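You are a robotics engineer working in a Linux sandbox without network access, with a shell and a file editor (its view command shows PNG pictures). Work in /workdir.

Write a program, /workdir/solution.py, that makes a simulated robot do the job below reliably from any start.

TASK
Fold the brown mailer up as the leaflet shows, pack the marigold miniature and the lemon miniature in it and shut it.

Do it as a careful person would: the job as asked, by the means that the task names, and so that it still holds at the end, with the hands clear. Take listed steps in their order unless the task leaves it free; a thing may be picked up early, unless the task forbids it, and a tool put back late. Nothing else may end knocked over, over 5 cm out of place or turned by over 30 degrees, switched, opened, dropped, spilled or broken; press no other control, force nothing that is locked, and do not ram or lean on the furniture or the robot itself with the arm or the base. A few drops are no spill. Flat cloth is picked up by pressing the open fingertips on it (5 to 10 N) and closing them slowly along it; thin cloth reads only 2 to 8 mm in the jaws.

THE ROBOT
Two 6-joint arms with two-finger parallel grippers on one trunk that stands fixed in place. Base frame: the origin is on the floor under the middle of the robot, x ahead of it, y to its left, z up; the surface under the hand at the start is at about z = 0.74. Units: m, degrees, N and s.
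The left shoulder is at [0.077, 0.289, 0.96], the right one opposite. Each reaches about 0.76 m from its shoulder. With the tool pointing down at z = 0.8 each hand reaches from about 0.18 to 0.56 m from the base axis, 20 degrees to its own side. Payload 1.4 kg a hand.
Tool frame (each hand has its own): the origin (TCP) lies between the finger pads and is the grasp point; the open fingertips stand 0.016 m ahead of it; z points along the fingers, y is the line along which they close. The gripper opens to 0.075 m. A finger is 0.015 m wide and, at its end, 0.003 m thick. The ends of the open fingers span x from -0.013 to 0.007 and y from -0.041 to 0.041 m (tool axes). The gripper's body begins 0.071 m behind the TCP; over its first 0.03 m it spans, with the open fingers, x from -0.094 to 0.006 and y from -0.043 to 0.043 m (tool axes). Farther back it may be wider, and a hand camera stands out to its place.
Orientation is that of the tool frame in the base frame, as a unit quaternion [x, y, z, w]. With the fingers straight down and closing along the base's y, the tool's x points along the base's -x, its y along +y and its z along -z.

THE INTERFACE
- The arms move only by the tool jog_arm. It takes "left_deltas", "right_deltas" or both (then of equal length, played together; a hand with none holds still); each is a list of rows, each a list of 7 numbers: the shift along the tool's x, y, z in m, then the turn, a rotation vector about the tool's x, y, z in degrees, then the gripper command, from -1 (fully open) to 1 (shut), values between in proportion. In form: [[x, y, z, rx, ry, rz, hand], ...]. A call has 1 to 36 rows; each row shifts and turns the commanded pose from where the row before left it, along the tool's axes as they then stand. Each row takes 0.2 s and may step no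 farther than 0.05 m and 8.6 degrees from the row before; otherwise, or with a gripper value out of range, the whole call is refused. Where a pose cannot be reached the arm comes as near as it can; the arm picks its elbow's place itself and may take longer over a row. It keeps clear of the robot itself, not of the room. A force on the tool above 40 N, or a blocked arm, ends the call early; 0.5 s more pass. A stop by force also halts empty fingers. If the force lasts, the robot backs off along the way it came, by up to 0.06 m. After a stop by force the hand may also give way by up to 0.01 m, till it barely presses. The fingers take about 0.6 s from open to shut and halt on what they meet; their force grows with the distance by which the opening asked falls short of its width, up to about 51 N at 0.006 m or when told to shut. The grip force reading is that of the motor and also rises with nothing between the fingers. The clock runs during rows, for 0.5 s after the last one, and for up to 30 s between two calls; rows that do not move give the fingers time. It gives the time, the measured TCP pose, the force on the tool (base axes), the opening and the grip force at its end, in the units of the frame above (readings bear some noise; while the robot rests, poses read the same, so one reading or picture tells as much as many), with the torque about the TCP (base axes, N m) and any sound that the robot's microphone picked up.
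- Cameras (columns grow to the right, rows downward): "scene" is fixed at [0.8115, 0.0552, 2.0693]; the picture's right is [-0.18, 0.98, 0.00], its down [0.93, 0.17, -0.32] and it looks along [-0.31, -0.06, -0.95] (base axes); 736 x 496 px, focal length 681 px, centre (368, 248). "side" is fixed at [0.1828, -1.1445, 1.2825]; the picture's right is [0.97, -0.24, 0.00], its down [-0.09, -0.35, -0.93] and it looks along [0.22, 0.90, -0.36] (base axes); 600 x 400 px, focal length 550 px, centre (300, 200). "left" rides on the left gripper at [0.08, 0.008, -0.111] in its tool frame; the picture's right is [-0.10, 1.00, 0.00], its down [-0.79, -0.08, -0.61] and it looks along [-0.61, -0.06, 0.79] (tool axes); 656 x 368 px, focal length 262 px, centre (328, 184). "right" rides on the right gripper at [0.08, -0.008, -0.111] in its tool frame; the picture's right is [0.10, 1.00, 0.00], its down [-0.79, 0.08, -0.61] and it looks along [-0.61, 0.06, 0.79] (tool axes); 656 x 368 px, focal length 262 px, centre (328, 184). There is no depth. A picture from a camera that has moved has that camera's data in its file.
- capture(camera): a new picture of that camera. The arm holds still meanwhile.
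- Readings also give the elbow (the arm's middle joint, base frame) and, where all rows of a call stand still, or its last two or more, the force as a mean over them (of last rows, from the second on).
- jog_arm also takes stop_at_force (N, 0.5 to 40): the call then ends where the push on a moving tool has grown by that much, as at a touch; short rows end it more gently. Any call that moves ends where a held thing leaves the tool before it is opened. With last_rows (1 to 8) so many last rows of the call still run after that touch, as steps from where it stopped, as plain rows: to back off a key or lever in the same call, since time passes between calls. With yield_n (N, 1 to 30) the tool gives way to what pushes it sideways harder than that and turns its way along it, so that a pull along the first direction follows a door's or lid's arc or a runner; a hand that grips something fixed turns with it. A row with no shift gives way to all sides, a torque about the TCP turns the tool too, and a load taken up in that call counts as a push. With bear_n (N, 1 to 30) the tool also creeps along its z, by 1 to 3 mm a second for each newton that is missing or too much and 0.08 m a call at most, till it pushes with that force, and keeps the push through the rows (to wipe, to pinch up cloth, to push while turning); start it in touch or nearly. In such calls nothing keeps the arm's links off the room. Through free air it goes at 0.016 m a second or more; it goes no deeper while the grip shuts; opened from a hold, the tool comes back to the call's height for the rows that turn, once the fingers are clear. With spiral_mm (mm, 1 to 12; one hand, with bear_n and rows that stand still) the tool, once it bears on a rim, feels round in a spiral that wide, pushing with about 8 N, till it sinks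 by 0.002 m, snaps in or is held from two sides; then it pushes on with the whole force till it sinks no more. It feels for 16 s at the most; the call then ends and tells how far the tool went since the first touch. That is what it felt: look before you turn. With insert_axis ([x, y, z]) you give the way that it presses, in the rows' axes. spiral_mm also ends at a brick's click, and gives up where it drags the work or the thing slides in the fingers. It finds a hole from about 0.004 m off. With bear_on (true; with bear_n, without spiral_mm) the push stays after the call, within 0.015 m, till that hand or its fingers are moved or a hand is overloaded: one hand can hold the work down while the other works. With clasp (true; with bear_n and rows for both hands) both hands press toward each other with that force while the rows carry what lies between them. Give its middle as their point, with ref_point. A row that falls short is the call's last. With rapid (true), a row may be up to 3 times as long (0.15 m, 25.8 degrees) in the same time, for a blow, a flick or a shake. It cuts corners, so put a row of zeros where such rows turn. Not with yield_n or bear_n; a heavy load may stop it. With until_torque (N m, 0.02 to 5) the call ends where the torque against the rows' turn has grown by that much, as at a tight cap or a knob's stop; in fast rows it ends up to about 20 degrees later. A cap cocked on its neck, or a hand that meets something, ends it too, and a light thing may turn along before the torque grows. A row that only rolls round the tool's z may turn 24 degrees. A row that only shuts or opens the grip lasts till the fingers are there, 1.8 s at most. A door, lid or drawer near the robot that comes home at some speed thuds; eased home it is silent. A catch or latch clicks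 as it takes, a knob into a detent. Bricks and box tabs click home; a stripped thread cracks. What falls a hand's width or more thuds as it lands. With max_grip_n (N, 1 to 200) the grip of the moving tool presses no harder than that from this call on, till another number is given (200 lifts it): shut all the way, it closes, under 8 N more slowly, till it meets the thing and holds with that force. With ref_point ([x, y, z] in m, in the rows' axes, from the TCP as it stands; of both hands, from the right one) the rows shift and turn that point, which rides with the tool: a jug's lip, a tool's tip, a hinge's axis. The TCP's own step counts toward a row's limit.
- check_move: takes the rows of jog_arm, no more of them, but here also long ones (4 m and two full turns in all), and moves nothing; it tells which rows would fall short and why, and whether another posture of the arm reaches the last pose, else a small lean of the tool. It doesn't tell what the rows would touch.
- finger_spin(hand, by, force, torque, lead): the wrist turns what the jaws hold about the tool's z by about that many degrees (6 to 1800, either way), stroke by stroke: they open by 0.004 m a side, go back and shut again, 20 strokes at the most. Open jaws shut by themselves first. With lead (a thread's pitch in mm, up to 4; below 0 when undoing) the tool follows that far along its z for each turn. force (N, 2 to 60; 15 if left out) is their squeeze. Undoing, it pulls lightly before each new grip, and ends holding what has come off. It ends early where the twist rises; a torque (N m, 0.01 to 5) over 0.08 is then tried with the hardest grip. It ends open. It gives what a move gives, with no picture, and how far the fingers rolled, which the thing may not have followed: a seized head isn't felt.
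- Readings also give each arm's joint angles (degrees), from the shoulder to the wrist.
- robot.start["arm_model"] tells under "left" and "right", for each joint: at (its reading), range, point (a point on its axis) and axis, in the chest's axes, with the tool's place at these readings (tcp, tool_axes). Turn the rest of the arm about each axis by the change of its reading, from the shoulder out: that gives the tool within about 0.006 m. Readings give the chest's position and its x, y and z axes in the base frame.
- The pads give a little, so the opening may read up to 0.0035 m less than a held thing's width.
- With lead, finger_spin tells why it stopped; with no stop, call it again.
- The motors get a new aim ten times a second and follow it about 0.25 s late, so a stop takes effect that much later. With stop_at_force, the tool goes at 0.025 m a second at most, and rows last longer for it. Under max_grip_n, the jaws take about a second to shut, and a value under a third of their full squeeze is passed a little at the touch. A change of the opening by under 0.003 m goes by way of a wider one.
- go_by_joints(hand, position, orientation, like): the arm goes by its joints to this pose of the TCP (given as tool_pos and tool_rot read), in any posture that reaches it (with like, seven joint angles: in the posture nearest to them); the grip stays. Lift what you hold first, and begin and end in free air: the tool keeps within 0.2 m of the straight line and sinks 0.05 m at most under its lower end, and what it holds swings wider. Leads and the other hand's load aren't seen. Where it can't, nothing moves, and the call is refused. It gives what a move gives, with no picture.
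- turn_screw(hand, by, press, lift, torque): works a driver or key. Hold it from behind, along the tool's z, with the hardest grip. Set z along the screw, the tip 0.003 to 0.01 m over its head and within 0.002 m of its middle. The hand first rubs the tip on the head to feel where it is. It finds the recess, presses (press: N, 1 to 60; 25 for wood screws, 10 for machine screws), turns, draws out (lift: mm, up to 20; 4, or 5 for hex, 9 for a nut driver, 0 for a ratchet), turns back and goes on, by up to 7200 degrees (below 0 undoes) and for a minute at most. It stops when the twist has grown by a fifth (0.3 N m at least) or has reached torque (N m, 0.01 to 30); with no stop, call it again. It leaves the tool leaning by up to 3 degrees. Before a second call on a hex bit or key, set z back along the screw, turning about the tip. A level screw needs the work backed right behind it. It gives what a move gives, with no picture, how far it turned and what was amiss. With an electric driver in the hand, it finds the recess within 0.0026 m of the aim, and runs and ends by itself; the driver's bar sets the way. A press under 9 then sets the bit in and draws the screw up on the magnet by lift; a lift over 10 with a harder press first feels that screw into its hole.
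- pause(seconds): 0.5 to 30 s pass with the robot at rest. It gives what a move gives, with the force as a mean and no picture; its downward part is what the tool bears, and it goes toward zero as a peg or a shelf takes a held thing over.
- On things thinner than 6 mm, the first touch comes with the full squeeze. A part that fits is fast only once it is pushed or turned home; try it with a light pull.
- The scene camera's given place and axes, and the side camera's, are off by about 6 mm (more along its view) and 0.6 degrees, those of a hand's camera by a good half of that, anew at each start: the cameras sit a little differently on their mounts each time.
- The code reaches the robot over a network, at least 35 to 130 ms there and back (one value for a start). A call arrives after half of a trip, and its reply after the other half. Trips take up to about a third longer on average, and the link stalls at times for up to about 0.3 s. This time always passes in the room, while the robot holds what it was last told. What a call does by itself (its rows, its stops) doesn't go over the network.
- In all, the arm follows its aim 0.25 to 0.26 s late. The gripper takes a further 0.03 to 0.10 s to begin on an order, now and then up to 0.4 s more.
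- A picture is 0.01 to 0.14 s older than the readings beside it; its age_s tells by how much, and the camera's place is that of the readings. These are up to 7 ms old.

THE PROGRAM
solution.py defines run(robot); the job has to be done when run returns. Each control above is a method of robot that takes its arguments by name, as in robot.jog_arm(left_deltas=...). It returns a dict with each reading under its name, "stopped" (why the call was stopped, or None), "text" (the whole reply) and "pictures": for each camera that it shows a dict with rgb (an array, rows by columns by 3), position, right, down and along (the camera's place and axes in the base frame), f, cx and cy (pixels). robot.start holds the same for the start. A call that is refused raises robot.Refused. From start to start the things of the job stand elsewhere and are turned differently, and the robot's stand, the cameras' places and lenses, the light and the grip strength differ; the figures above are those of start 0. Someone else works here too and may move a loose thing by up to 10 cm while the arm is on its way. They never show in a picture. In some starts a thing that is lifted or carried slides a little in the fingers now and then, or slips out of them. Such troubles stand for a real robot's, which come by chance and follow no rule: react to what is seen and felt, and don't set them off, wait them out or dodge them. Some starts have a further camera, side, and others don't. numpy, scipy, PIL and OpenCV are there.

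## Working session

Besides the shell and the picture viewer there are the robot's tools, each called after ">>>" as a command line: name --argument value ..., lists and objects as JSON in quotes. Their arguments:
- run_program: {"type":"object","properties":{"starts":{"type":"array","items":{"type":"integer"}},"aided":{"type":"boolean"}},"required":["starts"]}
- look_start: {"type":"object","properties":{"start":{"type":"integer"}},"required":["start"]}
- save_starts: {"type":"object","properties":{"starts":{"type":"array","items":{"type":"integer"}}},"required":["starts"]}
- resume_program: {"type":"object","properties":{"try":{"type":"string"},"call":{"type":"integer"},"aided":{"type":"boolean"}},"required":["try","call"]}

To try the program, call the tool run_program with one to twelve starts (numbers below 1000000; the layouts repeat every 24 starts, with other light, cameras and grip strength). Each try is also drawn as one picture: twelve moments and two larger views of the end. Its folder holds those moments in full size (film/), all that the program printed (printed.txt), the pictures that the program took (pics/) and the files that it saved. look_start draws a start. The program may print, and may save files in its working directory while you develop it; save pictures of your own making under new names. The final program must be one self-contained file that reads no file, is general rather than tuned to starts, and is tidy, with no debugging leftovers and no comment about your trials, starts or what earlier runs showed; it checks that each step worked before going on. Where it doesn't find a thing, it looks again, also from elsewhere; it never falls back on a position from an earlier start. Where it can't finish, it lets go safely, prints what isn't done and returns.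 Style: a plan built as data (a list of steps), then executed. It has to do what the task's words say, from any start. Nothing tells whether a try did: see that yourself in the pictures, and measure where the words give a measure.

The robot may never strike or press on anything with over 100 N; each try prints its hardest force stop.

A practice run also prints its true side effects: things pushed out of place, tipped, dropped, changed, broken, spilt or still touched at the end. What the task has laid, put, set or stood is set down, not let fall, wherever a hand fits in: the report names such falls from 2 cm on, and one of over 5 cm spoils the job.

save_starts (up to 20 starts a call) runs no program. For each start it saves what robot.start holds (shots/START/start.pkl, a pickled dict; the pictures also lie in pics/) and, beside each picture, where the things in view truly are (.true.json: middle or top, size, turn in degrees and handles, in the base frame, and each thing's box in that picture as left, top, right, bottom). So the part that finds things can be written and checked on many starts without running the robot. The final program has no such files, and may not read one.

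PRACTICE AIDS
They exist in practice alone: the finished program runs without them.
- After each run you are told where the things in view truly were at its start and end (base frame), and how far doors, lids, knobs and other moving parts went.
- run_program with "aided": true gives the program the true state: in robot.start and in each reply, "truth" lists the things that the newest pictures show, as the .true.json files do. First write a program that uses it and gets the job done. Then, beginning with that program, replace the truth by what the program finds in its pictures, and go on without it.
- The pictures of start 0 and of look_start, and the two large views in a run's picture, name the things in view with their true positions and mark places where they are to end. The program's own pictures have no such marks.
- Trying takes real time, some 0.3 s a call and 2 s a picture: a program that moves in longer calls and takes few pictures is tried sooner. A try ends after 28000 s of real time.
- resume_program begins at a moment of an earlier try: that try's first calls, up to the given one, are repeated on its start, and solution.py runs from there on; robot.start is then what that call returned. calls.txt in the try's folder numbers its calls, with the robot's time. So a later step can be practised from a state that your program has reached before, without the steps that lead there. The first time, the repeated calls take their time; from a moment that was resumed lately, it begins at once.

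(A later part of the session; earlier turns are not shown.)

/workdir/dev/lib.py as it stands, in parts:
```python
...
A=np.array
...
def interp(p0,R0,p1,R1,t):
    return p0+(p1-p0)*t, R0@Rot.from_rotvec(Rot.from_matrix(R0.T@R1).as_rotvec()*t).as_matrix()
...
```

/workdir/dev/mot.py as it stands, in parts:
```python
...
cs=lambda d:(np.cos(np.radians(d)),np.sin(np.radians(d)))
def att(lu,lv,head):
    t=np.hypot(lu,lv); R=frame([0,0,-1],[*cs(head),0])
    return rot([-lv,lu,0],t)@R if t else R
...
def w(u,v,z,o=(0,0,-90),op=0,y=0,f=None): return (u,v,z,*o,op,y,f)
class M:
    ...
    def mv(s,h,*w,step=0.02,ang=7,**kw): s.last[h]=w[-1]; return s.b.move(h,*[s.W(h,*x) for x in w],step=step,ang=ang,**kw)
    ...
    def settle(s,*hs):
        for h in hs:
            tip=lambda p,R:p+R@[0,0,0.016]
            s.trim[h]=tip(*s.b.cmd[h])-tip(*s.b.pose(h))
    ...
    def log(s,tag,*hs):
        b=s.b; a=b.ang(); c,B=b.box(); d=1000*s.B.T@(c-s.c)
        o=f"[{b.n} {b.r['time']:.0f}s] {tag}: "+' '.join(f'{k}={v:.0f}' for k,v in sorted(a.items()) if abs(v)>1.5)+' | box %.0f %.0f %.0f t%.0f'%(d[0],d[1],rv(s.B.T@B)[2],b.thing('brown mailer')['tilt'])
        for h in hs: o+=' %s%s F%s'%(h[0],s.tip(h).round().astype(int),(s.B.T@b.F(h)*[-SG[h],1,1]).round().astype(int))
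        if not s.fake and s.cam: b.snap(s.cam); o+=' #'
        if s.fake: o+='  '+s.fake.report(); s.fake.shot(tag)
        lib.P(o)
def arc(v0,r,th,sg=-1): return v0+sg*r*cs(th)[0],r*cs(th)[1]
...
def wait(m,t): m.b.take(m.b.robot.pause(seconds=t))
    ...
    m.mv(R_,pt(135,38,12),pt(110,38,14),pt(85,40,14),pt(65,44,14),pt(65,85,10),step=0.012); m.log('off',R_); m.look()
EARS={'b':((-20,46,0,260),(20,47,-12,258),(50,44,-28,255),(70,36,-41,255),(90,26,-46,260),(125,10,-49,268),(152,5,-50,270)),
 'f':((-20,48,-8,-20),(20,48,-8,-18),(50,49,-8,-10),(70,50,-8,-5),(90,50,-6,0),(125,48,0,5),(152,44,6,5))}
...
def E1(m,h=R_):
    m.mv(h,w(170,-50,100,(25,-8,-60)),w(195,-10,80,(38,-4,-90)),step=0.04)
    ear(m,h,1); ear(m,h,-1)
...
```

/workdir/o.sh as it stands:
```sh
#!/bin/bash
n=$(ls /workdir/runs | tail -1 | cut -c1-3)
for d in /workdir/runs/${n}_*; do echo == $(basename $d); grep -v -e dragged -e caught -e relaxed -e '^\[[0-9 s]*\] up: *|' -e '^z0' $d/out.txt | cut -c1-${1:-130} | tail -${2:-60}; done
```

```bash
cd /workdir; cat dev/lib.py
```

```text
import numpy as np, time, pickle, json, os
from scipy.spatial.transform import Rotation as Rot
np.set_printoptions(precision=4,suppress=True,linewidth=200)
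A=np.array
def P(*a):
    with open('out.txt','a') as f: print(*a,file=f)
def loadlog(d):
    o=[]
    with open(d+'/log.pkl','rb') as f:
        while True:
            try: o.append(pickle.load(f))
            except EOFError: return o
HANDS=('left','right')
SG={'left':1,'right':-1}
LIM=A([[-148,173],[-88,118],[2,175],[-88,88],[2,178],[-118,118]],float)
def unit(v): v=A(v,float); return v/np.linalg.norm(v)
def rot(axis,deg): return Rot.from_rotvec(unit(axis)*np.radians(deg)).as_matrix()
def Rz(d): return rot([0,0,1],d)
def Ry(d): return rot([0,1,0],d)
def Rx(d): return rot([1,0,0],d)
def frame(z,x):
    z=unit(z); x=A(x,float); x=unit(x-z*(x@z)); return np.c_[x,np.cross(z,x),z]
def rv(R): return np.degrees(Rot.from_matrix(R).as_rotvec())
def fk(h,q,chain=False):
    s=SG[h]; R=Rz(-s*q[0]); p=A([0.06,s*0.3,0.96])+R@[0.02,0,0]; C=[p]
    R=R@Ry(q[1]); p=p+R@[0,0,0.264]; C.append(p)
    R=R@Ry(q[2]); p=p+R@[-0.06,0,0.245]; C.append(p)
    R=R@Ry(q[3]); p=p+R@[0,0,0.0733]; C.append(p)
    R=R@Rx(-(q[4]-90)*s)@Rz(-s*q[5]); p=p+R@[0.044,0,0.167]
    return (p,R,C) if chain else (p,R)
def ik(h,p,R):
    "joint angles, and the least margin to a limit in degrees (below 0: out of reach)"
    s=SG[h]; w=A(p)-R@[0.044,0,0.167]-[0.06,s*0.3,0.96]
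    az=np.degrees(np.arctan2(w[1],w[0])); Ra=Rz(-az)@R; z=Ra[:,2]
    t5=np.degrees(np.arcsin(-z[1])); ph=np.degrees(np.arctan2(z[0],z[2]))%360
    M=(Ry(ph)@Rx(t5)).T@Ra; t6=np.degrees(np.arctan2(M[1,0],M[0,0]))
    r=np.hypot(w[0],w[1])-0.02-0.0733*np.sin(np.radians(ph)); hh=w[2]-0.0733*np.cos(np.radians(ph))
    a,b=0.264,np.hypot(0.06,0.245); d=np.hypot(r,hh)
    c=(d*d-a*a-b*b)/(2*a*b); e=np.arccos(np.clip(c,-1,1))
    q2=np.degrees(np.arctan2(r,hh)-np.arctan2(b*np.sin(e),a+b*np.cos(e))); q3=np.degrees(e+np.arctan2(0.06,0.245))
    q=A([-s*az,q2,q3,ph-q2-q3,90-s*t5,-s*t6])
    m=min((q-LIM[:,0]).min(),(LIM[:,1]-q).min(),(a+b-d)*1000-8)
    return q,m
KP=A([300,450,250,13,15,15.])
def pushing(h,tip,p,R,f):
    "the command under which the fingertip, held at its place, exerts the force f"
    q,mg=ik(h,p,R); d=R.T@(tip-p); at=lambda q:(lambda p,R:p+R@d)(*fk(h,q))
    J=A([(at(q+0.01*e)-at(q))/np.radians(0.01) for e in np.eye(6)])
    return fk(h,q+np.degrees(J@f/KP)) if mg>0 else (p,R)
def interp(p0,R0,p1,R1,t):
    return p0+(p1-p0)*t, R0@Rot.from_rotvec(Rot.from_matrix(R0.T@R1).as_rotvec()*t).as_matrix()
PARTS={'front wall':'F','back wall':'B','lid':'L','tuck flap':'T','left front ear':'lfe','right front ear':'rfe','left back ear':'lbe','right back ear':'rbe','left outer wall':'lo','left wall top':'lt','left inner wall':'li','right outer wall':'ro','right wall top':'rt','right inner wall':'ri','left lid wing':'lw','right lid wing':'rw'}
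HINGE={'F':(None,(0,-53.5),(-1,0)),'B':(None,(0,53.5),(1,0)),'L':('B',(0,107.6),(1,0)),'T':('L',(0,212.1),(1,0))}; MID={'F':(0,-80),'B':(0,80.5),'L':(0,160),'T':(0,236)}
for s_,k_ in((1,'r'),(-1,'l')):
    for n_,p_,u_,m_ in(('fe','F',88.3,(111.5,-79)),('be','B',88.3,(111.5,79)),('w','L',82.4,(102.5,161)),('o',None,90.8,(118,0)),('t',k_+'o',144.9,(147,0)),('i',k_+'t',149.5,(176,0))):
        HINGE[k_+n_]=(p_,(s_*u_,0),(0,-s_)); MID[k_+n_]=(s_*m_[0],m_[1])
def chain(k): return [] if k is None else [k]+chain(HINGE[k][0])
def place(k,a,p):
    p=A([*p,0.])
    for n in chain(k): _,o,ax=HINGE[n]; o=A([*o,0]); p=o+rot([*ax,0],a.get(n,0))@(p-o)
    return p
class Halt(Exception): pass
class Bot:
    def __init__(s,robot,state=None):
        s.robot=robot; s.r=dict(robot.start); s.n=0
        if 'left_tool_pos' not in s.r: s.r.update(robot.pause(seconds=0.5))
        s.cmd={h:s.pose(h) for h in HANDS}; s.g={h:(1-2*s.r[h+'_opening']/0.075) if s.r[h+'_opening']>0.002 else 1 for h in HANDS}
        s.g={h:float(np.clip(g,-1,1)) for h,g in s.g.items()}
        if state:
            run,n=state; e=[e for e in loadlog('/workdir/runs/'+run) if e['n']==n][0]; s.cmd=e['cmd']; s.n=n
            if 'g' in e: s.g=e['g']
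    def pose(s,h): return A(s.r[h+'_tool_pos']),Rot.from_quat(s.r[h+'_tool_rot']).as_matrix()
    def rebase(s,*hs):
        for h in hs: s.cmd[h]=s.pose(h)
    def F(s,h): return A(s.r[h+'_ft_force'])
    def take(s,r):
        s.r.update(r); s.n+=1
        if r.get('stopped'): P('   STOP:',r['stopped'])
        e={k:v for k,v in r.items() if k not in('pictures','text')}; e['cmd']=dict(s.cmd); e['n']=s.n; e['g']=dict(s.g)
        with open('log.pkl','ab') as f: pickle.dump(e,f)
        extra=[l for l in r['text'].split('\n') if l and not l.startswith(('stopped in','time','left_','right_','chest','truth','taken','stops so far')) and 'joints allow' not in l]
        if extra: P('   >>',extra)
        return r
    def path(s,h,wps,step,ang):
        p,R=s.cmd[h]; g=s.g[h]; out=[]
        for w in wps:
            p1=A(w[0],float) if w[0] is not None else p; R1=w[1] if len(w)>1 and w[1] is not None else R
            if len(w)>2 and w[2] is not None: g=w[2]
            n=int(max(1,np.ceil(np.linalg.norm(p1-p)/step-1e-6),np.ceil(np.linalg.norm(rv(R.T@R1))/ang-1e-6)))
            for i in range(1,n+1): out.append((*interp(p,R,p1,R1,i/n),g))
            p,R=p1,R1
        return out
    def play(s,paths,**kw):
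        n=max(len(v) for v in paths.values())
        paths={h:v+[v[-1]]*(n-len(v)) for h,v in paths.items()}
        for h,v in paths.items():
            m=min((ik(h,p,R)[1],i) for i,(p,R,g) in enumerate(v))
            if m[0]<0: P('   UNREACHABLE',h,m,v[m[1]][0],ik(h,*v[m[1]][:2])[0].round(0)); s.halt()
        for k in range(0,n,36):
            args={}
            for h,v in paths.items():
                p,R=s.cmd[h]; rows=[]
                for p1,R1,g in v[k:k+36]:
                    rows.append([float(x) for x in (*R.T@(p1-p),*rv(R.T@R1),g)]); p,R=p1,R1
                args[h+'_deltas']=rows; s.cmd[h]=(p,R); s.g[h]=g
            r=s.take(s.robot.jog_arm(**args,**kw))
            if 'out of reach' in r['text']: raise Halt
            if r['stopped']:
                for h in paths: s.cmd[h]=s.pose(h)
                if 'stop_at_force' not in kw and 'held thing' not in r['stopped']: raise Halt
                break
        return r
    def halt(s):
        if not hasattr(s.robot,'hands_gap'): raise Halt
    def move(s,h,*wps,step=0.03,ang=7,**kw): return s.play({h:s.path(h,wps,step,ang)},**kw)
    def go(s,h,p=None,R=None,g=None,**kw): return s.move(h,(p,R,g),**kw)
    def both(s,l,r,step=0.03,ang=7,**kw): return s.play({'left':s.path('left',l,step,ang),'right':s.path('right',r,step,ang)},**kw)
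    def by(s,h,d,**kw): return s.go(h,s.cmd[h][0]+A(d),**kw)
    def snap(s,*cams):
        for c in cams: r=s.take(s.robot.capture(camera=c))
        return r['pictures'][c]
    def thing(s,name):
        for t in s.r.get('truth',[]):
            if t['name']==name: return t
    def box(s):
        t=s.thing('brown mailer'); return A(t['centre']),Rz(t['yaw'])
    def ang(s):
        T={PARTS[t['name'][13:]]:t for t in s.r.get('truth',[]) if 'now' in t}; a={k:t['now'] for k,t in T.items()}; bx=s.thing('brown mailer')
        if not hasattr(s,'known'): s.known={}
        s.known.update(a)
        if bx and bx['tilt']<3 and 'R' not in bx:
            miss=sorted({p for k in T for p in chain(k) if p not in a}); c,B=s.box()
            if miss:
                from scipy.optimize import least_squares
                x0=A([s.known.get(k,0) for k in miss],float)
                def res(x): g={**a,**dict(zip(miss,x))}; return np.r_[np.concatenate([place(k,g,MID[k])-1000*B.T@(A(t['centre'])-c) for k,t in T.items()]),0.01*(x-x0)]
                s.known.update(zip(miss,least_squares(res,x0).x))
        return dict(s.known)
    def say(s,tag='',*hs):
        t=s.thing('brown mailer'); o=f"[{s.n} {s.r['time']:.0f}s] {tag} "
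        if t: o+=f"box {t['centre']} {t['yaw']} t{t['tilt']} "
        o+=' '.join(f'{k}={v:.0f}' for k,v in sorted(s.ang().items()) if abs(v)>0.6)
        for h in hs:
            p,R=s.pose(h); o+=f" | {h[0]} {(p*1000).round(1)} e{((p-s.cmd[h][0])*1000).round(1)} F{s.F(h)}"
        P(o)
D=frame([0,0,-1],[-1,0,0])
def touch(b,h,p,R,g=None,force=6,start=0.012,depth=0.012,step=0.002):
    "lower the TCP toward p until the upward force passes force"
    p=A(p,float); b.move(h,(p+[0,0,start+0.015],R,g),(p+[0,0,start],))
    z=start-0.005
    while z>-depth:
        b.go(h,p+[0,0,z]); f=b.F(h)[2]
        if f>force: break
        z-=step if f<4 else max(0.001,(force+0.5-f)/1800)
    return z

def resync(b,h,p,R):
    b.take(b.robot.go_by_joints(hand=h,position=[float(x) for x in p],orientation=[float(x) for x in Rot.from_matrix(R).as_quat()])); b.cmd[h]=(A(p,float),R)
def variant(): return int(os.getcwd().split('start')[-1])//24

def guard(f):
    def run(robot):
        try: f(robot)
        except Halt: P('HALT')
        except robot.Refused as e: P('REFUSED',str(e)[:300])
    return run
```

```bash
cd /workdir; cat off/k5.py off/clr.py off/t.py off/mc.py; cat dev/sim.py
```

```text
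from clr import *
import sys
sv=int(sys.argv[1]); E_='rbe' if sv>0 else 'rfe'; OE='rfe' if sv>0 else 'rbe'
cc=[C(x=0.39,B=90,L=8,F=87),C(x=0.44,B=75,L=4,F=80)]
AS=(-20,10,35,60,80,100,125,152); layers=[]
cand=[o for o in itertools.product(range(-8,50,8),range(-48,25,8),list(range(180,361,15))+[375]) if np.hypot(*o[:2])<=54]
Rs={o:att(*o) for o in cand}
for a in AS:
    co,s=cs(a); n=A([s,sv*co,0]); e=A([co,-sv*s,0]); out={}; r=np.interp(a,(55,152),(30,34))
    for c in cc: c.set(**{E_:a,OE:-8 if sv>0 else 90})
    for o in cand:
        R=Rs[o]; K=A([[x,y,0] for x in(-7,6) for y in(-3,3)])@R.T; d=0.75-(K@n).min()
        up=A([[0,0,-1],[-0.65,0,-0.76]])@R.T; tf=np.degrees(np.arcsin((up@n).min()))
        if a<0: tf+=12
        if tf<0: continue
        t=A([88.3,sv*53.5,6-K[:,2].min()])+r*e+d*n; sc=[(tf/12,'tip')]
        for c in cc:
            mg=c.put(R_,w(*t,o)); sc.append((mg/10,'joint'))
            if mg<4: break
            d1=c.dist(R_,('L','rw','T','F','B',OE,E_,'table'),('slab','motor','cam','stalk','j4','j5')); d2=c.dist(R_,('L','rw','F','B',OE),('fing1','fing-1'))
            sc+=[(d1[0]/18,d1),(d2[0]/10,d2)]
            if min(x[0] for x in sc)<0.2: break
        b=min(sc,key=lambda x:x[0])
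        if b[0]>0.2: out[o]=b
    layers.append(out); print(a,len(out),sorted(((round(v[0],2),k) for k,v in out.items()))[::-1][:3])
best={o:(max(0,1.2-v[0])**2*100,[o]) for o,v in layers[0].items()}
for L in layers[1:]:
    K=list(best); Q_=Rot.from_matrix([Rs[k] for k in K]); c0=A([best[k][0] for k in K]); nb={}
    for o,v in L.items():
        d=np.degrees((Q_.inv()*Rot.from_matrix(Rs[o])).magnitude()); c=c0+(d/15)**2*2; i=c.argmin(); nb[o]=(c[i]+max(0,1.2-v[0])**2*100,best[K[i]][1]+[o])
    best=nb
c,p=min(best.values()); print(round(c)); [print(a,o,round(L[o][0],2),L[o][1]) for a,o,L in zip(AS,p,layers)]
import sys; sys.path.insert(0,'/workdir/dev'); sys.path.insert(0,'/workdir/off')
from sim import *
from mot import *
import itertools
from blk import Q
class C:
    def __init__(s,x=0.41,y=0,yaw=-90,**ang):
        s.K=K=Fake(c=(x,y),yaw=yaw); s.m=Q(x); s.m.c[1]=y; s.m.B=Rz(yaw); s.set(**ang); K.d.qpos[:3]=[x,y,0.74075]
    def set(s,**ang):
        for k,a in ang.items(): s.K.d.joint(k).qpos[0]=np.radians(a)
    def put(s,h,wp):
        p,R,g=s.m.W(h,*wp); K=s.K; q,mg=ik(h,p,R); s.q=q.copy(); q[4]-=90; K.d.qpos[K.aq[h]]=np.radians(q)
        for k in(1,-1): K.d.joint(f'{h}f{k}').qpos[0]=0.0375*(1-g)/2
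        mujoco.mj_kinematics(K.m,K.d); return mg
    def dist(s,h,panels,parts=('slab','motor','cam','stalk','j4','j5','fore','fing1','fing-1')):
        K=s.K; return min((round(1000*(mujoco.mj_geomDistance(K.m,K.d,K.m.geom(h[0]+'.'+a).id,K.m.geom(b).id,0.06,None) or 0.06)),a,b) for a in parts for b in panels)
import sys,os; sys.path.insert(0,'/workdir/dev'); os.chdir('/workdir/off')
from sim import *
import lib,mot; lib.P=mot.P=print
a=dict(yaw=-90,x=0.41,y=0,seed=None,ang=None,only=None,views=((-25,35),),cols=4,size=330,span=0.46,err=1,minis=())
for s in sys.argv[2:]: k,v=s.split('=',1); a[k]=eval(v)
if os.path.exists('log.pkl'): os.remove('log.pkl')
r=Fake(c=(a['x'],a['y']),yaw=a['yaw'],seed=a['seed'],ang=a['ang'],err=a['err'],minis=a['minis']); m=mot.M(Bot(r),r)
for st in sys.argv[1].split(','):
    n,*arg=st.split(':'); getattr(mot,n)(m,*[eval(x) if x[-1].isdigit() else x for x in arg])
if a['only']!=0: r.sheet(views=a['views'],only=a['only'],cols=a['cols'],size=a['size'],span=a['span'])
"mc.py stages n setup key=val: offline Monte-Carlo; prints chosen log lines"
import sys,os,re; sys.path.insert(0,'/workdir/dev'); os.chdir('/workdir/off')
from sim import *
import lib,mot,multiprocessing as mp
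a=dict(yaw=-90,x=0.42,y=0,ang=None,err=1.5,show='top|off',keys=None)
for s in sys.argv[4:]: k,v=s.split('=',1); a[k]=eval(v)
exec(sys.argv[3],vars(mot))
def one(seed):
    L=[]; lib.P=mot.P=lambda *x:L.append(' '.join(map(str,x)))
    rng=np.random.default_rng(seed+99); ang={k:(v() if callable(v) else rng.uniform(*v) if isinstance(v,tuple) else v) for k,v in (a['ang'] or {}).items()}
    r=Fake(c=(a['x']+rng.uniform(-.02,.02),a['y']+rng.uniform(-.02,.02)),yaw=a['yaw']+rng.uniform(-4,4),seed=seed,ang=ang,err=a['err']); m=mot.M(Bot(r),r); r.shot=lambda t:None
    for st in sys.argv[1].split(','):
        n,*arg=st.split(':'); getattr(mot,n)(m,*[eval(x) if x[-1].isdigit() else x for x in arg])
    o=[]
    for l in L:
        if re.search(r'\] ('+a['show']+')',l): o.append(l.split('] ')[1].split(':')[0]+' '+' '.join(dict(x.split('=') for x in l.split('|')[0].split() if '=' in x).get(k,'0') for k in a['keys']))
        if 'UNREACH' in l: o.append('UNREACH')
    T={}
    for l in L:
        for k,v in re.findall(r'([lr]\.\w+:\w+)=(\d+)',l): T[k]=max(T.get(k,(0,)),(int(v),l.split('] ')[1].split(':')[0]))
    return ' | '.join(o)+'  '+' '.join(f'{k}={v[0]}@{v[-1]}' for k,v in T.items() if ('.f:' not in k or 6<v[0]) and not re.search('f:(li|ri|base|table)',k))
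with mp.Pool(2) as p: print('\n'.join(p.map(one,range(int(sys.argv[2])))))
"offline stand-in for the robot: own arm + box model, for designing motions"
import numpy as np, mujoco, cv2, copy
from lib import *
def mir(P): return [(-u,v) for u,v in P]
def flip(P): return [(u,-v) for u,v in P]
def rect(u,v0,v1): return [(-u,v0),(u,v0),(u,v1),(-u,v1)]
EAR=[(88.3,55.5),(135,55.5),(138,59),(138,89.5),(112,104.5),(88.3,106.3)]
WING=[(82.4,109.5),(95,113),(106,121),(116,133),(123,144),(129,156),(129,192),(82.4,208.5)]
TUCK=[(-78.5,212.1),(78.5,212.1),(78.5,242),(73,255),(60,261),(-60,261),(-73,255),(-78.5,242)]
PAN={'base':(None,None,None,[(-90,-53),(90,-53),(90,53),(-90,53)],0),
 'F':('base',(0,-53.5),(-1,0),rect(88.3,-106.7,-53.5),176),'B':('base',(0,53.5),(1,0),rect(88.3,53.5,107.6),176),
 'L':('B',(0,107.6),(1,0),rect(82.4,107.6,212.1),165),'T':('L',(0,212.1),(1,0),TUCK,157)}
for s,k in((1,'r'),(-1,'l')):
    m=(lambda P:P) if s>0 else mir
    PAN[k+'fe']=('F',(s*88.3,0),(0,-s),m(flip(EAR)),51); PAN[k+'be']=('B',(s*88.3,0),(0,-s),m(EAR),51); PAN[k+'w']=('L',(s*82.4,0),(0,-s),m(WING),100)
    PAN[k+'o']=('base',(s*90.8,0),(0,-s),m([(90.8,-54.3),(144.9,-54.3),(144.9,54.3),(90.8,54.3)]),107)
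    PAN[k+'t']=(k+'o',(s*144.9,0),(0,-s),m([(144.9,-52),(149.5,-51.3),(149.5,51.3),(144.9,52)]),104)
    PAN[k+'i']=(k+'t',(s*149.5,0),(0,-s),m([(149.5,-51),(202.3,-48.5),(202.3,48.5),(149.5,51)]),102)
TH=1.5; STICKY=('T','ri','li','F')
FING=[(x,y,z) for z,x0,t in((16,-7,3),(-10,-24,7),(-71,-90,20)) for x in(x0,6) for y in(0,t)]
f=lambda P:' '.join('%.5f'%(x/1000) for p in P for x in p)
def xml(c,yaw,mu,minis):
    assets=''
    def body(n):
        nonlocal assets
        par,pv,ax,poly,ln=PAN[n]; assets+=f'<mesh name="{n}" vertex="{f([(u,v,z) for u,v in poly for z in(-TH/2,TH/2)])}"/>'
        j='<freejoint/>' if par is None else f'<joint name="{n}" pos="{f([(*pv,0)])}" axis="{ax[0]} {ax[1]} 0" range="-90 178" limited="true" armature="4e-6" damping="{ln*(4e-5 if n=="B" else 1.5e-5)}" frictionloss="{ln*17e-5}" solimpfriction="0.995 0.999 0.001" solreffriction="0.003 1"/>'
        at=f'pos="{c[0]} {c[1]} {0.74+TH/2000}" euler="0 0 {yaw}"' if par is None else ''
        return f'<body name="{n}" {at}>{j}<geom name="{n}" type="mesh" mesh="{n}" density="330" friction="{1.6 if n in STICKY else mu}"/>'+''.join(body(k) for k in PAN if PAN[k][0]==n)+'</body>'
    box=body('base'); arms=''; act=''
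    for s in(1,-1): assets+=f'<mesh name="fing{s}" vertex="{f([(x,s*y,z) for x,y,z in FING])}"/>'
    for h in HANDS:
        s=SG[h]; ct='contype="2" conaffinity="1"'; G='gravcomp="1"'; I=lambda m:f'<inertial pos="0 0 0.05" mass="{m}" diaginertia="0.002 0.002 0.002"/>'
        J=lambda i,ax,fr:f'<joint name="{h}{i}" axis="{ax}" frictionloss="{fr}" armature="0.03"/>'
        fing=''.join(f'<body {G}><joint name="{h}f{k}" type="slide" axis="0 {k} 0" armature="0.3" damping="30"/><geom name="{h[0]}.fing{k}" type="mesh" mesh="fing{k}" mass="0.03" friction="0.7" {ct}/></body>' for k in(1,-1))
        arms+=f'''<body pos="0.06 {s*0.3} 0.96" {G}>{J(0,f"0 0 {-s}",0.4)}{I(0.2)}<body pos="0.02 0 0" {G}>{J(1,"0 1 0",0.5)}{I(0.8)}<geom name="{h[0]}.upper" type="capsule" fromto="0 0 0 0 0 0.264" size="0.035" {ct}/>
<body pos="0 0 0.264" {G}>{J(2,"0 1 0",0.5)}{I(0.6)}<geom name="{h[0]}.fore" type="capsule" fromto="-0.06 0 0 -0.06 0 0.245" size="0.033" {ct}/>
<body pos="-0.06 0 0.245" {G}>{J(3,"0 1 0",0.25)}{I(0.3)}<geom name="{h[0]}.j4" type="capsule" fromto="0 0 0 0 0 0.07" size="0.033" {ct}/><geom name="{h[0]}.j5" type="capsule" fromto="0 0 0.0733 -0.055 0 0.0733" size="0.03" {ct}/>
<body pos="0 0 0.0733" {G}>{J(4,f"{-s} 0 0",0.08)}{I(0.2)}<body {G}>{J(5,f"0 0 {-s}",0.05)}{I(0.3)}<body name="{h}" pos="0.044 0 0.167" {G}><body name="{h}true" {G}>{I(0.01)}
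<geom name="{h[0]}.slab" type="box" pos="-0.044 0 -0.086" size="0.05 0.043 0.015" {ct}/><geom name="{h[0]}.motor" type="cylinder" pos="-0.044 0 -0.14" size="0.032 0.04" {ct}/>
<geom name="{h[0]}.cam" type="box" pos="0.086 {s*0.008} -0.119" size="0.012 0.012 0.012" {ct}/><geom name="{h[0]}.stalk" type="capsule" fromto="-0.02 0 -0.125 0.08 {s*0.008} -0.122" size="0.004" {ct}/>{fing}</body></body></body></body></body></body></body></body>'''
        act+=''.join(f'<position joint="{h}{i}" kp="{kp}" kv="{kv}"/>' for i,(kp,kv) in enumerate(((250,8),(400,14),(250,12),(13,1.2),(15,1),(15,1))))
        act+=''.join(f'<position name="{h}f{k}" joint="{h}f{k}" kp="17000" forcerange="-51 51"/>' for k in(1,-1))
    ms=''.join(f'<body name="m{i}" pos="{p[0]} {p[1]} 0.748" euler="0 0 {p[2]}"><freejoint/><geom name="m{i}" type="box" size="0.026 0.037 0.008" mass="0.03" friction="0.6"/></body>' for i,p in enumerate(minis))
    eq=''.join(f'<joint name="lock{k}" joint1="{k}" polycoef="1.5708 0 0 0 0" active="false"/>' for k in('ro','rt','ri','lo','lt','li'))
    return f'''<mujoco><option timestep="0.001" integrator="implicitfast" cone="elliptic" impratio="20" noslip_iterations="2"/><default><geom solref="0.003 1" solimp="0.97 0.995 0.0005"/></default><asset>{assets}</asset>
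<worldbody><geom name="table" type="plane" size="2 2 1" pos="0 0 0.74" friction="0.7" conaffinity="3"/>{box}{ms}{arms}</worldbody><actuator>{act}</actuator><equality>{eq}</equality></mujoco>'''
NAME={v:k for k,v in PARTS.items()}
class Fake:
    class Refused(Exception): pass
    def __init__(s,c=(0.41,0.0),yaw=-90,seed=None,ang=None,err=1.0,minis=()):
        rng=np.random.default_rng(seed); s.rng=rng; e=0 if seed is None else err
        s.m=m=mujoco.MjModel.from_xml_string(xml(c,yaw,0.5+e*rng.uniform(-.1,.15),minis)); s.d=d=mujoco.MjData(m)
        s.K=[k for k in PAN if k!='base']; s.qa=A([m.joint(k).qposadr[0] for k in s.K]); s.ji=A([m.joint(k).id for k in s.K]); s.ln=A([PAN[k][4] for k in s.K])/1000
        s.mx=np.zeros(len(s.K)); s.th0=np.zeros(len(s.K)); s.ratio=0.53*(1+e*rng.uniform(-.05,.05)); s.cmd={}; s.g={}; s.touch={}; s.gap=(9,''); s.snaps=[]; s.marg=(999,)
        for k,a in (ang or {}).items():
            i=s.K.index(k); s.mx[i]=a/s.ratio/1.2+10 if a>0 else 0; s.th0[i]=a-min(9,a/6); d.qpos[s.qa[i]]=np.radians(a)
        s.aq={h:A([m.joint(h+str(i)).qposadr[0] for i in range(6)]) for h in HANDS}; s.av={h:A([m.joint(h+str(i)).dofadr[0] for i in range(6)]) for h in HANDS}
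        for n,h in enumerate(HANDS):
            s.cmd[h]=(A([0.3,SG[h]*0.35,0.97]),D); s.g[h]=1; q=s.q(h,*s.cmd[h]); d.qpos[s.aq[h]]=q; d.ctrl[8*n:8*n+6]=q
            m.body(h+'true').pos[:]=e*rng.normal(size=3)*[0.002,0.002,0.001]; m.body(h+'true').quat[:]=np.roll(Rot.from_rotvec(e*rng.normal(size=3)*0.04).as_quat(),1)
        s.aim=d.ctrl.copy(); s.run(0.3); s.start=s.reply()
    def q(s,h,p,R):
        q,mg=ik(h,p,R); s.marg=min(s.marg,(round(float(mg)),h[0],*[int(x) for x in q])); q=np.clip(q,LIM[:,0],LIM[:,1]); q[4]-=90; return np.radians(q)
    def crease(s):
        a=np.degrees(s.d.qpos[s.qa]); s.mx=np.maximum(s.mx,abs(a)); mx=np.maximum(s.mx,10); w=mx-s.ratio*(mx-10); k=0.62*s.ln*(1+0.003*mx)/w; band=0.17*s.ln/k
        for sg in(1,-1):
            x=sg*a; p=sg*s.th0; full=lambda r:np.minimum(np.maximum(r*(x-10)-band,0),x-w) if r==s.ratio else np.where(x>10,r*(x-10)-band,-999)
            p=np.maximum(p,np.minimum(x-w-band*(x>10)*0,np.maximum(s.ratio*(x-10)-band,0))); p+=np.maximum(0,full(s.ratio*1.2)-p)*0.005/2.2; s.th0=sg*p
        s.m.jnt_stiffness[s.ji]=np.degrees(k); s.m.qpos_spring[s.qa]=np.radians(s.th0)
        A_=dict(zip(s.K,a))
        for n,k in enumerate('rl'):
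            if abs(A_[k+'o']-90)<7 and abs(A_[k+'o']+A_[k+'t']+A_[k+'i']-270)<4 and A_[k+'t']>55: s.d.eq_active[3*n:3*n+3]=1
    def run(s,T):
        m,d=s.m,s.d
        for i in range(int(round(T/0.005))):
            k=np.tile([0.035]*6+[0.03]*2,2); d.ctrl[:]+=(s.aim-d.ctrl)*k; s.crease(); mujoco.mj_step(m,d,5)
            if i%10==0:
                for j,c in enumerate(d.contact):
                    a,b=m.geom(c.geom1).name,m.geom(c.geom2).name
                    if '.' in a or '.' in b:
                        F=np.zeros(6); mujoco.mj_contactForce(m,d,j,F); key=':'.join(sorted((a,b),key=lambda x:'.' not in x)).replace('fing1','f').replace('fing-1','f'); s.touch[key]=max(s.touch.get(key,0),F[0])
    def hands_gap(s):
        G={h:[i for i in range(s.m.ngeom) if s.m.geom(i).name.startswith(h+'.')] for h in 'lr'}
        return min((round(1000*(mujoco.mj_geomDistance(s.m,s.d,a,b,0.12,None) or 0.12)),s.m.geom(a).name+'/'+s.m.geom(b).name) for a in G['l'] for b in G['r'])
    def jog_arm(s,left_deltas=None,right_deltas=None,max_grip_n=None,**kw):
        rows={h:r for h,r in(('left',left_deltas),('right',right_deltas)) if r}
        for h in rows:
            if max_grip_n:
                for k in(1,-1): s.m.actuator(f'{h}f{k}').forcerange[0]=-min(51,max_grip_n)
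        for i in range(len(next(iter(rows.values())))):
            for half in(0,1):
                for h,r in rows.items():
                    p,R=s.cmd[h]; x=A(r[i]); n=8*HANDS.index(h); t=0.5+half/2
                    c=(p+R@x[:3]*t,R@Rot.from_rotvec(np.radians(x[3:6])*t).as_matrix()); s.aim[n:n+6]=s.q(h,*c); s.aim[n+6:n+8]=0.0375*(1-x[6])/2-(0.003 if x[6]>=1 else 0)*(s.opening(h)>0.0005)
                    if half: s.cmd[h]=c
                s.run(0.1)
            g=s.hands_gap(); s.gap=min(s.gap,g) if s.gap[1] else g
        s.run(0.5); return s.reply()
    def opening(s,h): return float(sum(s.d.joint(f'{h}f{k}').qpos[0] for k in(1,-1)))
    def pause(s,seconds): s.run(seconds); return s.reply()
    def capture(s,camera): r=s.reply(); r['pictures']={camera:None}; return r
    def reply(s):
        m,d=s.m,s.d; r={'time':d.time,'stopped':None,'text':'','pictures':{}}
        for n,h in enumerate(HANDS):
            b=d.body(h); r[h+'_tool_pos']=b.xpos.copy(); r[h+'_tool_rot']=np.roll(b.xquat,-1); r[h+'_opening']=max(0,s.opening(h)); r[h+'_grasp_force']=abs(d.actuator_force[8*n+6])
            Jp,Jr=np.zeros((3,m.nv)),np.zeros((3,m.nv)); mujoco.mj_jacBody(m,d,Jp,Jr,b.id); J=np.vstack([Jp,Jr])[:,s.av[h]]
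            r[h+'_ft_force']=-np.linalg.lstsq(J.T,d.actuator_force[8*n:8*n+6],rcond=1e-3)[0][:3].round(1)
        b=d.body('base'); R=b.xmat.reshape(3,3)
        r['truth']=[{'name':'brown mailer','centre':[round(float(x),4) for x in b.xpos],'yaw':round(float(np.degrees(np.arctan2(R[1,0],R[0,0]))),1),'tilt':round(float(np.degrees(np.arccos(min(1,R[2,2]))))),'R':R.copy()}]
        r['truth']+=[{'name':'brown mailer '+NAME[k],'now':round(float(np.degrees(d.qpos[q])),1)} for k,q in zip(s.K,s.qa)]
        return r
    def report(s):
        o=' '.join(f'{k}={v:.0f}' for k,v in s.touch.items())+f' | gap{s.gap[0]}{" "+s.gap[1] if s.gap[0]<25 else ""} lim{s.marg[:2] if s.marg[0]>15 else s.marg}'; s.touch={}; s.gap=(9,''); s.marg=(999,); return o
    def shapes(s):
        from scipy.spatial import ConvexHull
        m,d=s.m,s.d; out=[]
        for i in range(m.ngeom):
            g=m.geom(i); t=g.type[0]; z=g.size
            if t==0 or g.name[2:] in('upper',): continue
            if t==7: k=g.dataid[0]; V=m.mesh_vert[m.mesh_vertadr[k]:m.mesh_vertadr[k]+m.mesh_vertnum[k]]
            elif t==6: V=A([[a,b,c] for a in(-1,1) for b in(-1,1) for c in(-1,1)])*z
            else: V=A([[z[0]*np.cos(a),z[0]*np.sin(a),c*z[1]] for a in np.arange(10)*0.628 for c in(-1,1)])
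            V=V@d.geom_xmat[i].reshape(3,3).T+d.geom_xpos[i]; H=ConvexHull(V)
            out.append((V,H.simplices,H.equations[:,:3],(150,90,80) if g.name[:2]=='l.' else (80,130,80) if g.name[:2]=='r.' else (200,200,255) if g.name[0]=='m' else (110,170,220)))
        return out
    def shot(s,tag=''): s.snaps.append((tag,s.shapes(),s.d.body('base').xpos.copy()))
    def sheet(s,path='/workdir/v/a.jpg',views=((-25,35),),cols=4,size=360,span=0.46,only=None):
        T=[]
        for tag,sh,c in (s.snaps if only is None else [s.snaps[i] for i in only]):
            for az,el in views:
                a,e=np.radians([az,el]); al=A([np.cos(a)*np.cos(e),-np.sin(a)*np.cos(e),-np.sin(e)]); rt=unit(np.cross(al,[0,0,1])); dn=np.cross(al,rt)
                im=np.full((size,size,3),235,'u1'); Z=np.full((size,size),9.0)
                for V,S,N,col in sh:
                    Q=(V-c-[0.02,0,0.06])@np.c_[rt,dn,al]; px=Q[:,:2]*size/span+size/2
                    for tri,n in zip(S,N):
                        if n@al>-1e-3: continue
                        x0,y0=np.clip(px[tri].min(0).astype(int),0,size); x1,y1=np.clip(px[tri].max(0).astype(int)+2,0,size)
                        if x1<=x0 or y1<=y0: continue
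                        mk=np.zeros((y1-y0,x1-x0),'u1'); cv2.fillConvexPoly(mk,((px[tri]-[x0,y0])*16).astype('i4'),1,shift=4)
                        try: w=np.linalg.solve(np.c_[px[tri],np.ones(3)],Q[tri,2])
                        except Exception: continue
                        zz=np.clip(w[0]*np.arange(x0,x1)[None]+w[1]*np.arange(y0,y1)[:,None]+w[2],Q[tri,2].min(),Q[tri,2].max()); k=(mk>0)&(zz<Z[y0:y1,x0:x1])
                        Z[y0:y1,x0:x1][k]=zz[k]; im[y0:y1,x0:x1][k]=np.clip(A(col)*(0.75+0.35*(n@unit([-0.5,-0.3,0.8]))),0,255)
                im[np.abs(cv2.Laplacian(np.minimum(Z,1),cv2.CV_64F))>0.004]=40; cv2.putText(im,tag,(4,14),0,0.45,(0,0,200),1); T.append(im)
        T+=[T[0]*0]*(-len(T)%cols); cv2.imwrite(path,np.vstack([np.hstack(T[i:i+cols]) for i in range(0,len(T),cols)]))
```

```bash
cd /workdir; python - <<'E'
import re
s=open('dev/mot.py').read()
i=s.index("EARS={'b'"); j=s.index("def E1(")
new='''EARS={'b':((-20,32,8,210),(10,32,8,210),(35,40,-8,225),(60,40,-24,225),(80,40,-32,225),(100,40,-32,225),(125,32,-32,212),(152,24,-32,200)),
 'f':((-20,0,-40,210),(10,8,-40,210),(35,16,-40,210),(60,24,-32,210),(80,32,-24,210),(100,32,-16,210),(125,32,-8,210),(152,32,0,210))}
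EAR={1:'b',-1:'f'}; ER=[30,34]; EZ=[7]
def ear(m,h,sv):
    "sv=1: back ear, -1: front ear"
    def pt(a,lu,lv,hd,f=0,dz=0,out=0):
        c,s=cs(a); n=A([s,sv*c,0]); K=A([[x,y,0] for x in(-7,6) for y in(-3,3)])@att(lu,lv,hd).T; d=0.75-(K@n).min(); r=np.interp(a,(55,152),ER)+out
        return w(*(A([88.3,sv*53.5,EZ[0]+dz-K[:,2].min()])+r*A([c,-sv*s,0])+d*n),(lu,lv,hd),f=-f*n)
    E=EARS[EAR[sv]]; arc=[pt(*e,2*(e[0]>0)) for e in E]; O=E[0][1:]
    if sv>0: m.mv(h,w(190,30,70,O),w(175,80,40,O),w(160,84,14,O),step=0.025); m.settle(h); m.mv(h,w(122,84,12,O),step=0.012)
    else: m.mv(h,w(175,-30,60,(20,-25,212)),w(165,-70,50,O),w(125,-86,35,O),w(118,-82,14,O),step=0.025); m.settle(h)
    m.mv(h,*arc[:4],step=0.007); m.log('60',h)
    m.mv(h,*arc[4:6],step=0.007,ang=4); m.log('100',h)
    m.mv(h,*arc[6:],step=0.005); m.log('top',h); wait(m,4)
    m.mv(h,pt(*E[6]),pt(*E[5]),pt(*E[4]),step=0.008); m.mv(h,w(150,10 if sv>0 else -25,35,E[4][1:])); m.log('off',h)
'''
s=s[:i]+new+s[j:]
s=s.replace("m.mv(h,w(170,-50,100,(25,-8,-60)),w(195,-10,80,(38,-4,-90)),step=0.04)","m.mv(h,w(170,-50,100,(25,-8,-60)),w(195,-10,90,(38,-4,-100)),step=0.04)")
open('dev/mot.py','w').write(s)
E
time python off/mc.py holdflap:left,E1:right 14 "" "ang={'F':(76,90),'B':(70,90),'L':(3,12),'rfe':-8,'rbe':-8}" "keys=('B','F','rbe','rfe')"
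```

```text
top 68 81 145 -8 | off 66 80 81 -8 | top 66 80 81 147 | off 67 74 81 82  
top 76 86 158 -8 | off 72 86 98 -8 | top 70 84 98 150 | off 70 78 98 93  
top 63 87 149 -8 | off 61 87 84 -8 | top 60 86 84 150 | off 62 80 84 85  
top 64 76 170 -8 | off 61 76 94 -8 | top 62 76 94 137 | off 62 73 94 76  
top 55 78 141 -8 | off 53 78 81 -8 | top 54 77 81 147 | off 55 72 81 86  
top 73 86 169 -8 | off 70 86 102 -8 | top 69 84 102 144 | off 70 79 102 88  
top 84 84 165 -8 | off 80 83 94 -8 | top 79 82 94 146 | off 79 76 94 83  
top 46 88 130 -8 | off 46 88 79 -8 | top 49 87 79 154 | off 52 81 79 95  
top 72 83 166 -8 | off 67 83 103 -8 | top 65 80 103 148 | off 65 76 103 92  
top 69 86 147 -8 | off 67 86 83 -8 | top 68 85 83 152 | off 69 76 83 85  
top 82 82 156 -8 | off 78 82 87 -8 | top 76 81 87 150 | off 75 73 87 83  
top 62 87 146 -8 | off 60 87 85 -8 | top 61 84 85 155 | off 63 81 84 90  
top 65 76 159 -8 | off 60 75 98 -8 | top 58 73 98 144 | off 57 70 98 89  
top 82 76 164 -8 | off 78 75 99 -8 | top 76 73 99 145 | off 76 70 99 88  
real	0m50.802s
user	1m28.760s
sys	0m0.134s
```

>>> resume_program --try "038_start4" --call 63 --aided true

```text
start 4: the program ran to its end; ended at 222 s after 30 calls; force stops 1, the hardest at 40 N; side effects: mailer right inner is still touched; mailer left back ear is still touched; picture: runs/049_start4/film.png
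truly, at the start (base frame, m): brown mailer middle [0.454, 0.009, 0.741], turned -48.0 degrees; marigold miniature middle [0.494, 0.405, 0.748], turned 73.0 degrees; brown mailer inside top [0.457, 0.012, 0.742], turned -48.0 degrees; lemon miniature middle [0.462, -0.319, 0.748], turned -31.0 degrees; brown mailer front wall middle [0.394, -0.045, 0.741], turned to 0.0 degrees (shut 90.0, open 0.0); brown mailer left front ear middle [0.32, 0.038, 0.741], turned to -0.0 degrees (shut 90.0, open 0.0); brown mailer right front ear middle [0.47, -0.127, 0.741], turned to -0.0 degrees (shut 90.0, open 0.0); brown mailer left inner wall middle [0.335, 0.139, 0.741], turned to 0.0 degrees (shut 90.0, open 0.0); brown mailer left wall top middle [0.354, 0.118, 0.741], turned to 0.0 degrees (shut 90.0, open 0.0); brown mailer left outer wall middle [0.374, 0.096, 0.741], turned to -0.0 degrees (shut 90.0, open 0.0); brown mailer left back ear middle [0.437, 0.145, 0.741], turned to 0.0 degrees (shut 90.0, open 0.0); brown mailer right outer wall middle [0.533, -0.078, 0.741], turned to -0.0 degrees (shut 90.0, open 0.0); brown mailer right wall top middle [0.553, -0.1, 0.741], turned to 0.0 degrees (shut 90.0, open 0.0); brown mailer right inner wall middle [0.572, -0.121, 0.741], turned to 0.0 degrees (shut 90.0, open 0.0); brown mailer back wall middle [0.513, 0.063, 0.741], turned to -0.0 degrees (shut 90.0, open 0.0); brown mailer left lid wing middle [0.504, 0.193, 0.741], turned to 0.0 degrees (shut 90.0, open 0.0)
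truly, at the end (base frame, m): brown mailer middle [0.397, 0.013, 0.741], turned -87.0 degrees; marigold miniature middle [0.494, 0.405, 0.748], turned 73.0 degrees; brown mailer inside top [0.401, 0.014, 0.742], turned -87.0 degrees; lemon miniature middle [0.462, -0.319, 0.748], turned -31.0 degrees; brown mailer left back ear middle [0.433, 0.125, 0.766], turned to 27.0 degrees (shut 90.0, open 0.0); brown mailer right inner wall middle [0.407, -0.162, 0.741], turned to 0.7 degrees (shut 90.0, open 0.0); brown mailer right wall top middle [0.405, -0.134, 0.741], turned to -0.6 degrees (shut 90.0, open 0.0); brown mailer left outer wall middle [0.391, 0.131, 0.741], turned to 0.0 degrees (shut 90.0, open 0.0); brown mailer right outer wall middle [0.403, -0.104, 0.741], turned to 0.0 degrees (shut 90.0, open 0.0); brown mailer left wall top middle [0.389, 0.161, 0.741], turned to -0.1 degrees (shut 90.0, open 0.0); brown mailer left lid wing middle [0.431, 0.118, 0.848], turned to 0.4 degrees (shut 90.0, open 0.0); brown mailer right back ear middle [0.431, -0.07, 0.766], turned to 97.4 degrees (shut 90.0, open 0.0); brown mailer back wall middle [0.45, 0.016, 0.768], turned to 91.3 degrees (shut 90.0, open 0.0); brown mailer left inner wall middle [0.388, 0.189, 0.741], turned to 0.6 degrees (shut 90.0, open 0.0); brown mailer right front ear middle [0.368, -0.084, 0.768], turned to 72.3 degrees (shut 90.0, open 0.0); brown mailer right lid wing middle [0.442, -0.087, 0.848], turned to 0.3 degrees (shut 90.0, open 0.0)
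truly, parts that move: brown mailer front wall turns from 90 (shut) to 0 (open) degrees: 0 at the start, 0 to 88.3 on the way, 85.1 at the end; brown mailer left front ear turns from 90 (shut) to 0 (open) degrees: -0 at the start, -9.2 to -0 on the way, -9.1 at the end; brown mailer right front ear turns from 90 (shut) to 0 (open) degrees: -0 at the start, -9.2 to 126.2 on the way, 72.3 at the end; brown mailer left inner wall turns from 90 (shut) to 0 (open) degrees: 0 at the start, 0 to 0.7 on the way, 0.6 at the end; brown mailer left wall top turns from 90 (shut) to 0 (open) degrees: 0 at the start, -0.6 to 0 on the way, -0.1 at the end; brown mailer left outer wall turns from 90 (shut) to 0 (open) degrees: -0 at the start, -0 to -0 on the way, 0 at the end; brown mailer left back ear turns from 90 (shut) to 0 (open) degrees: 0 at the start, -6.8 to 27 on the way, 27 at the end; brown mailer right outer wall turns from 90 (shut) to 0 (open) degrees: -0 at the start, -0.1 to -0 on the way, 0 at the end
```

```bash
cd /workdir; ./o.sh 200 60
```

```text
== 049_start4
[64 158s] start box [0.437, 0.018, 0.741] -90.0 t0 B=90 F=88 L=13 lbe=-7 lfe=-9 li=1 rfe=-9
[68 169s] 60: B=90 F=88 L=14 lbe=-7 lfe=-9 rbe=66 rfe=-9 | box 1 -4 -1 t0 r[107  20   3] F[ 0  4 -5]
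[69 171s] 100: B=88 F=88 L=13 lbe=-7 lfe=-9 rbe=102 rfe=-9 | box 1 -4 -1 t0 r[86 20  5] F[ 2  0 -4]
[70 173s] top: B=78 F=88 L=12 lbe=-7 lfe=-9 rbe=168 rfe=-9 | box 1 -4 -1 t0 r[56 41 12] F[ 0  0 -4]
[73 182s] off: B=78 F=88 L=11 lbe=-7 lfe=-9 rbe=98 rfe=-9 | box 1 -4 -1 t0 r[151  17  32] F[-1  3 -5]
[75 187s] 60: B=78 F=86 L=12 lbe=-7 lfe=-9 rbe=98 rfe=73 | box 1 -4 -1 t0 r[106  -9  23] F[ 2 -1  3]
[76 189s] 100: B=78 F=86 L=12 lbe=-7 lfe=-9 rbe=98 rfe=93 | box 1 -4 -1 t0 r[84 -4 20] F[ 2 -2  3]
[77 191s] top: B=78 F=80 L=14 lbe=-7 lfe=-9 rbe=98 rfe=125 | box 1 -4 -1 t0 r[ 55 -18  19] F[ 1 -2  4]
[80 199s] off: B=78 F=86 L=12 lbe=-7 lfe=-9 rbe=97 rfe=72 | box 2 -15 -4 t0 r[151 -13  38] F[-2  4 -4]
[87 209s] swapped: B=78 F=85 L=12 lbe=-7 lfe=-9 rbe=97 rfe=72 | box 2 -15 -4 t0 r[177   1   1] F[ 1 -1 20]
[92 220s] 60: B=84 F=86 L=11 lbe=24 lfe=-9 rbe=97 rfe=72 | box 4 -24 7 t0 l[101  18  15] F[ 7 -1  8]
   STOP: stopped in row 5 (left hand): the force on the tool passed its limit at 40 N (the readings are from after the stop); the commanded pose is now the measured one
HALT
```

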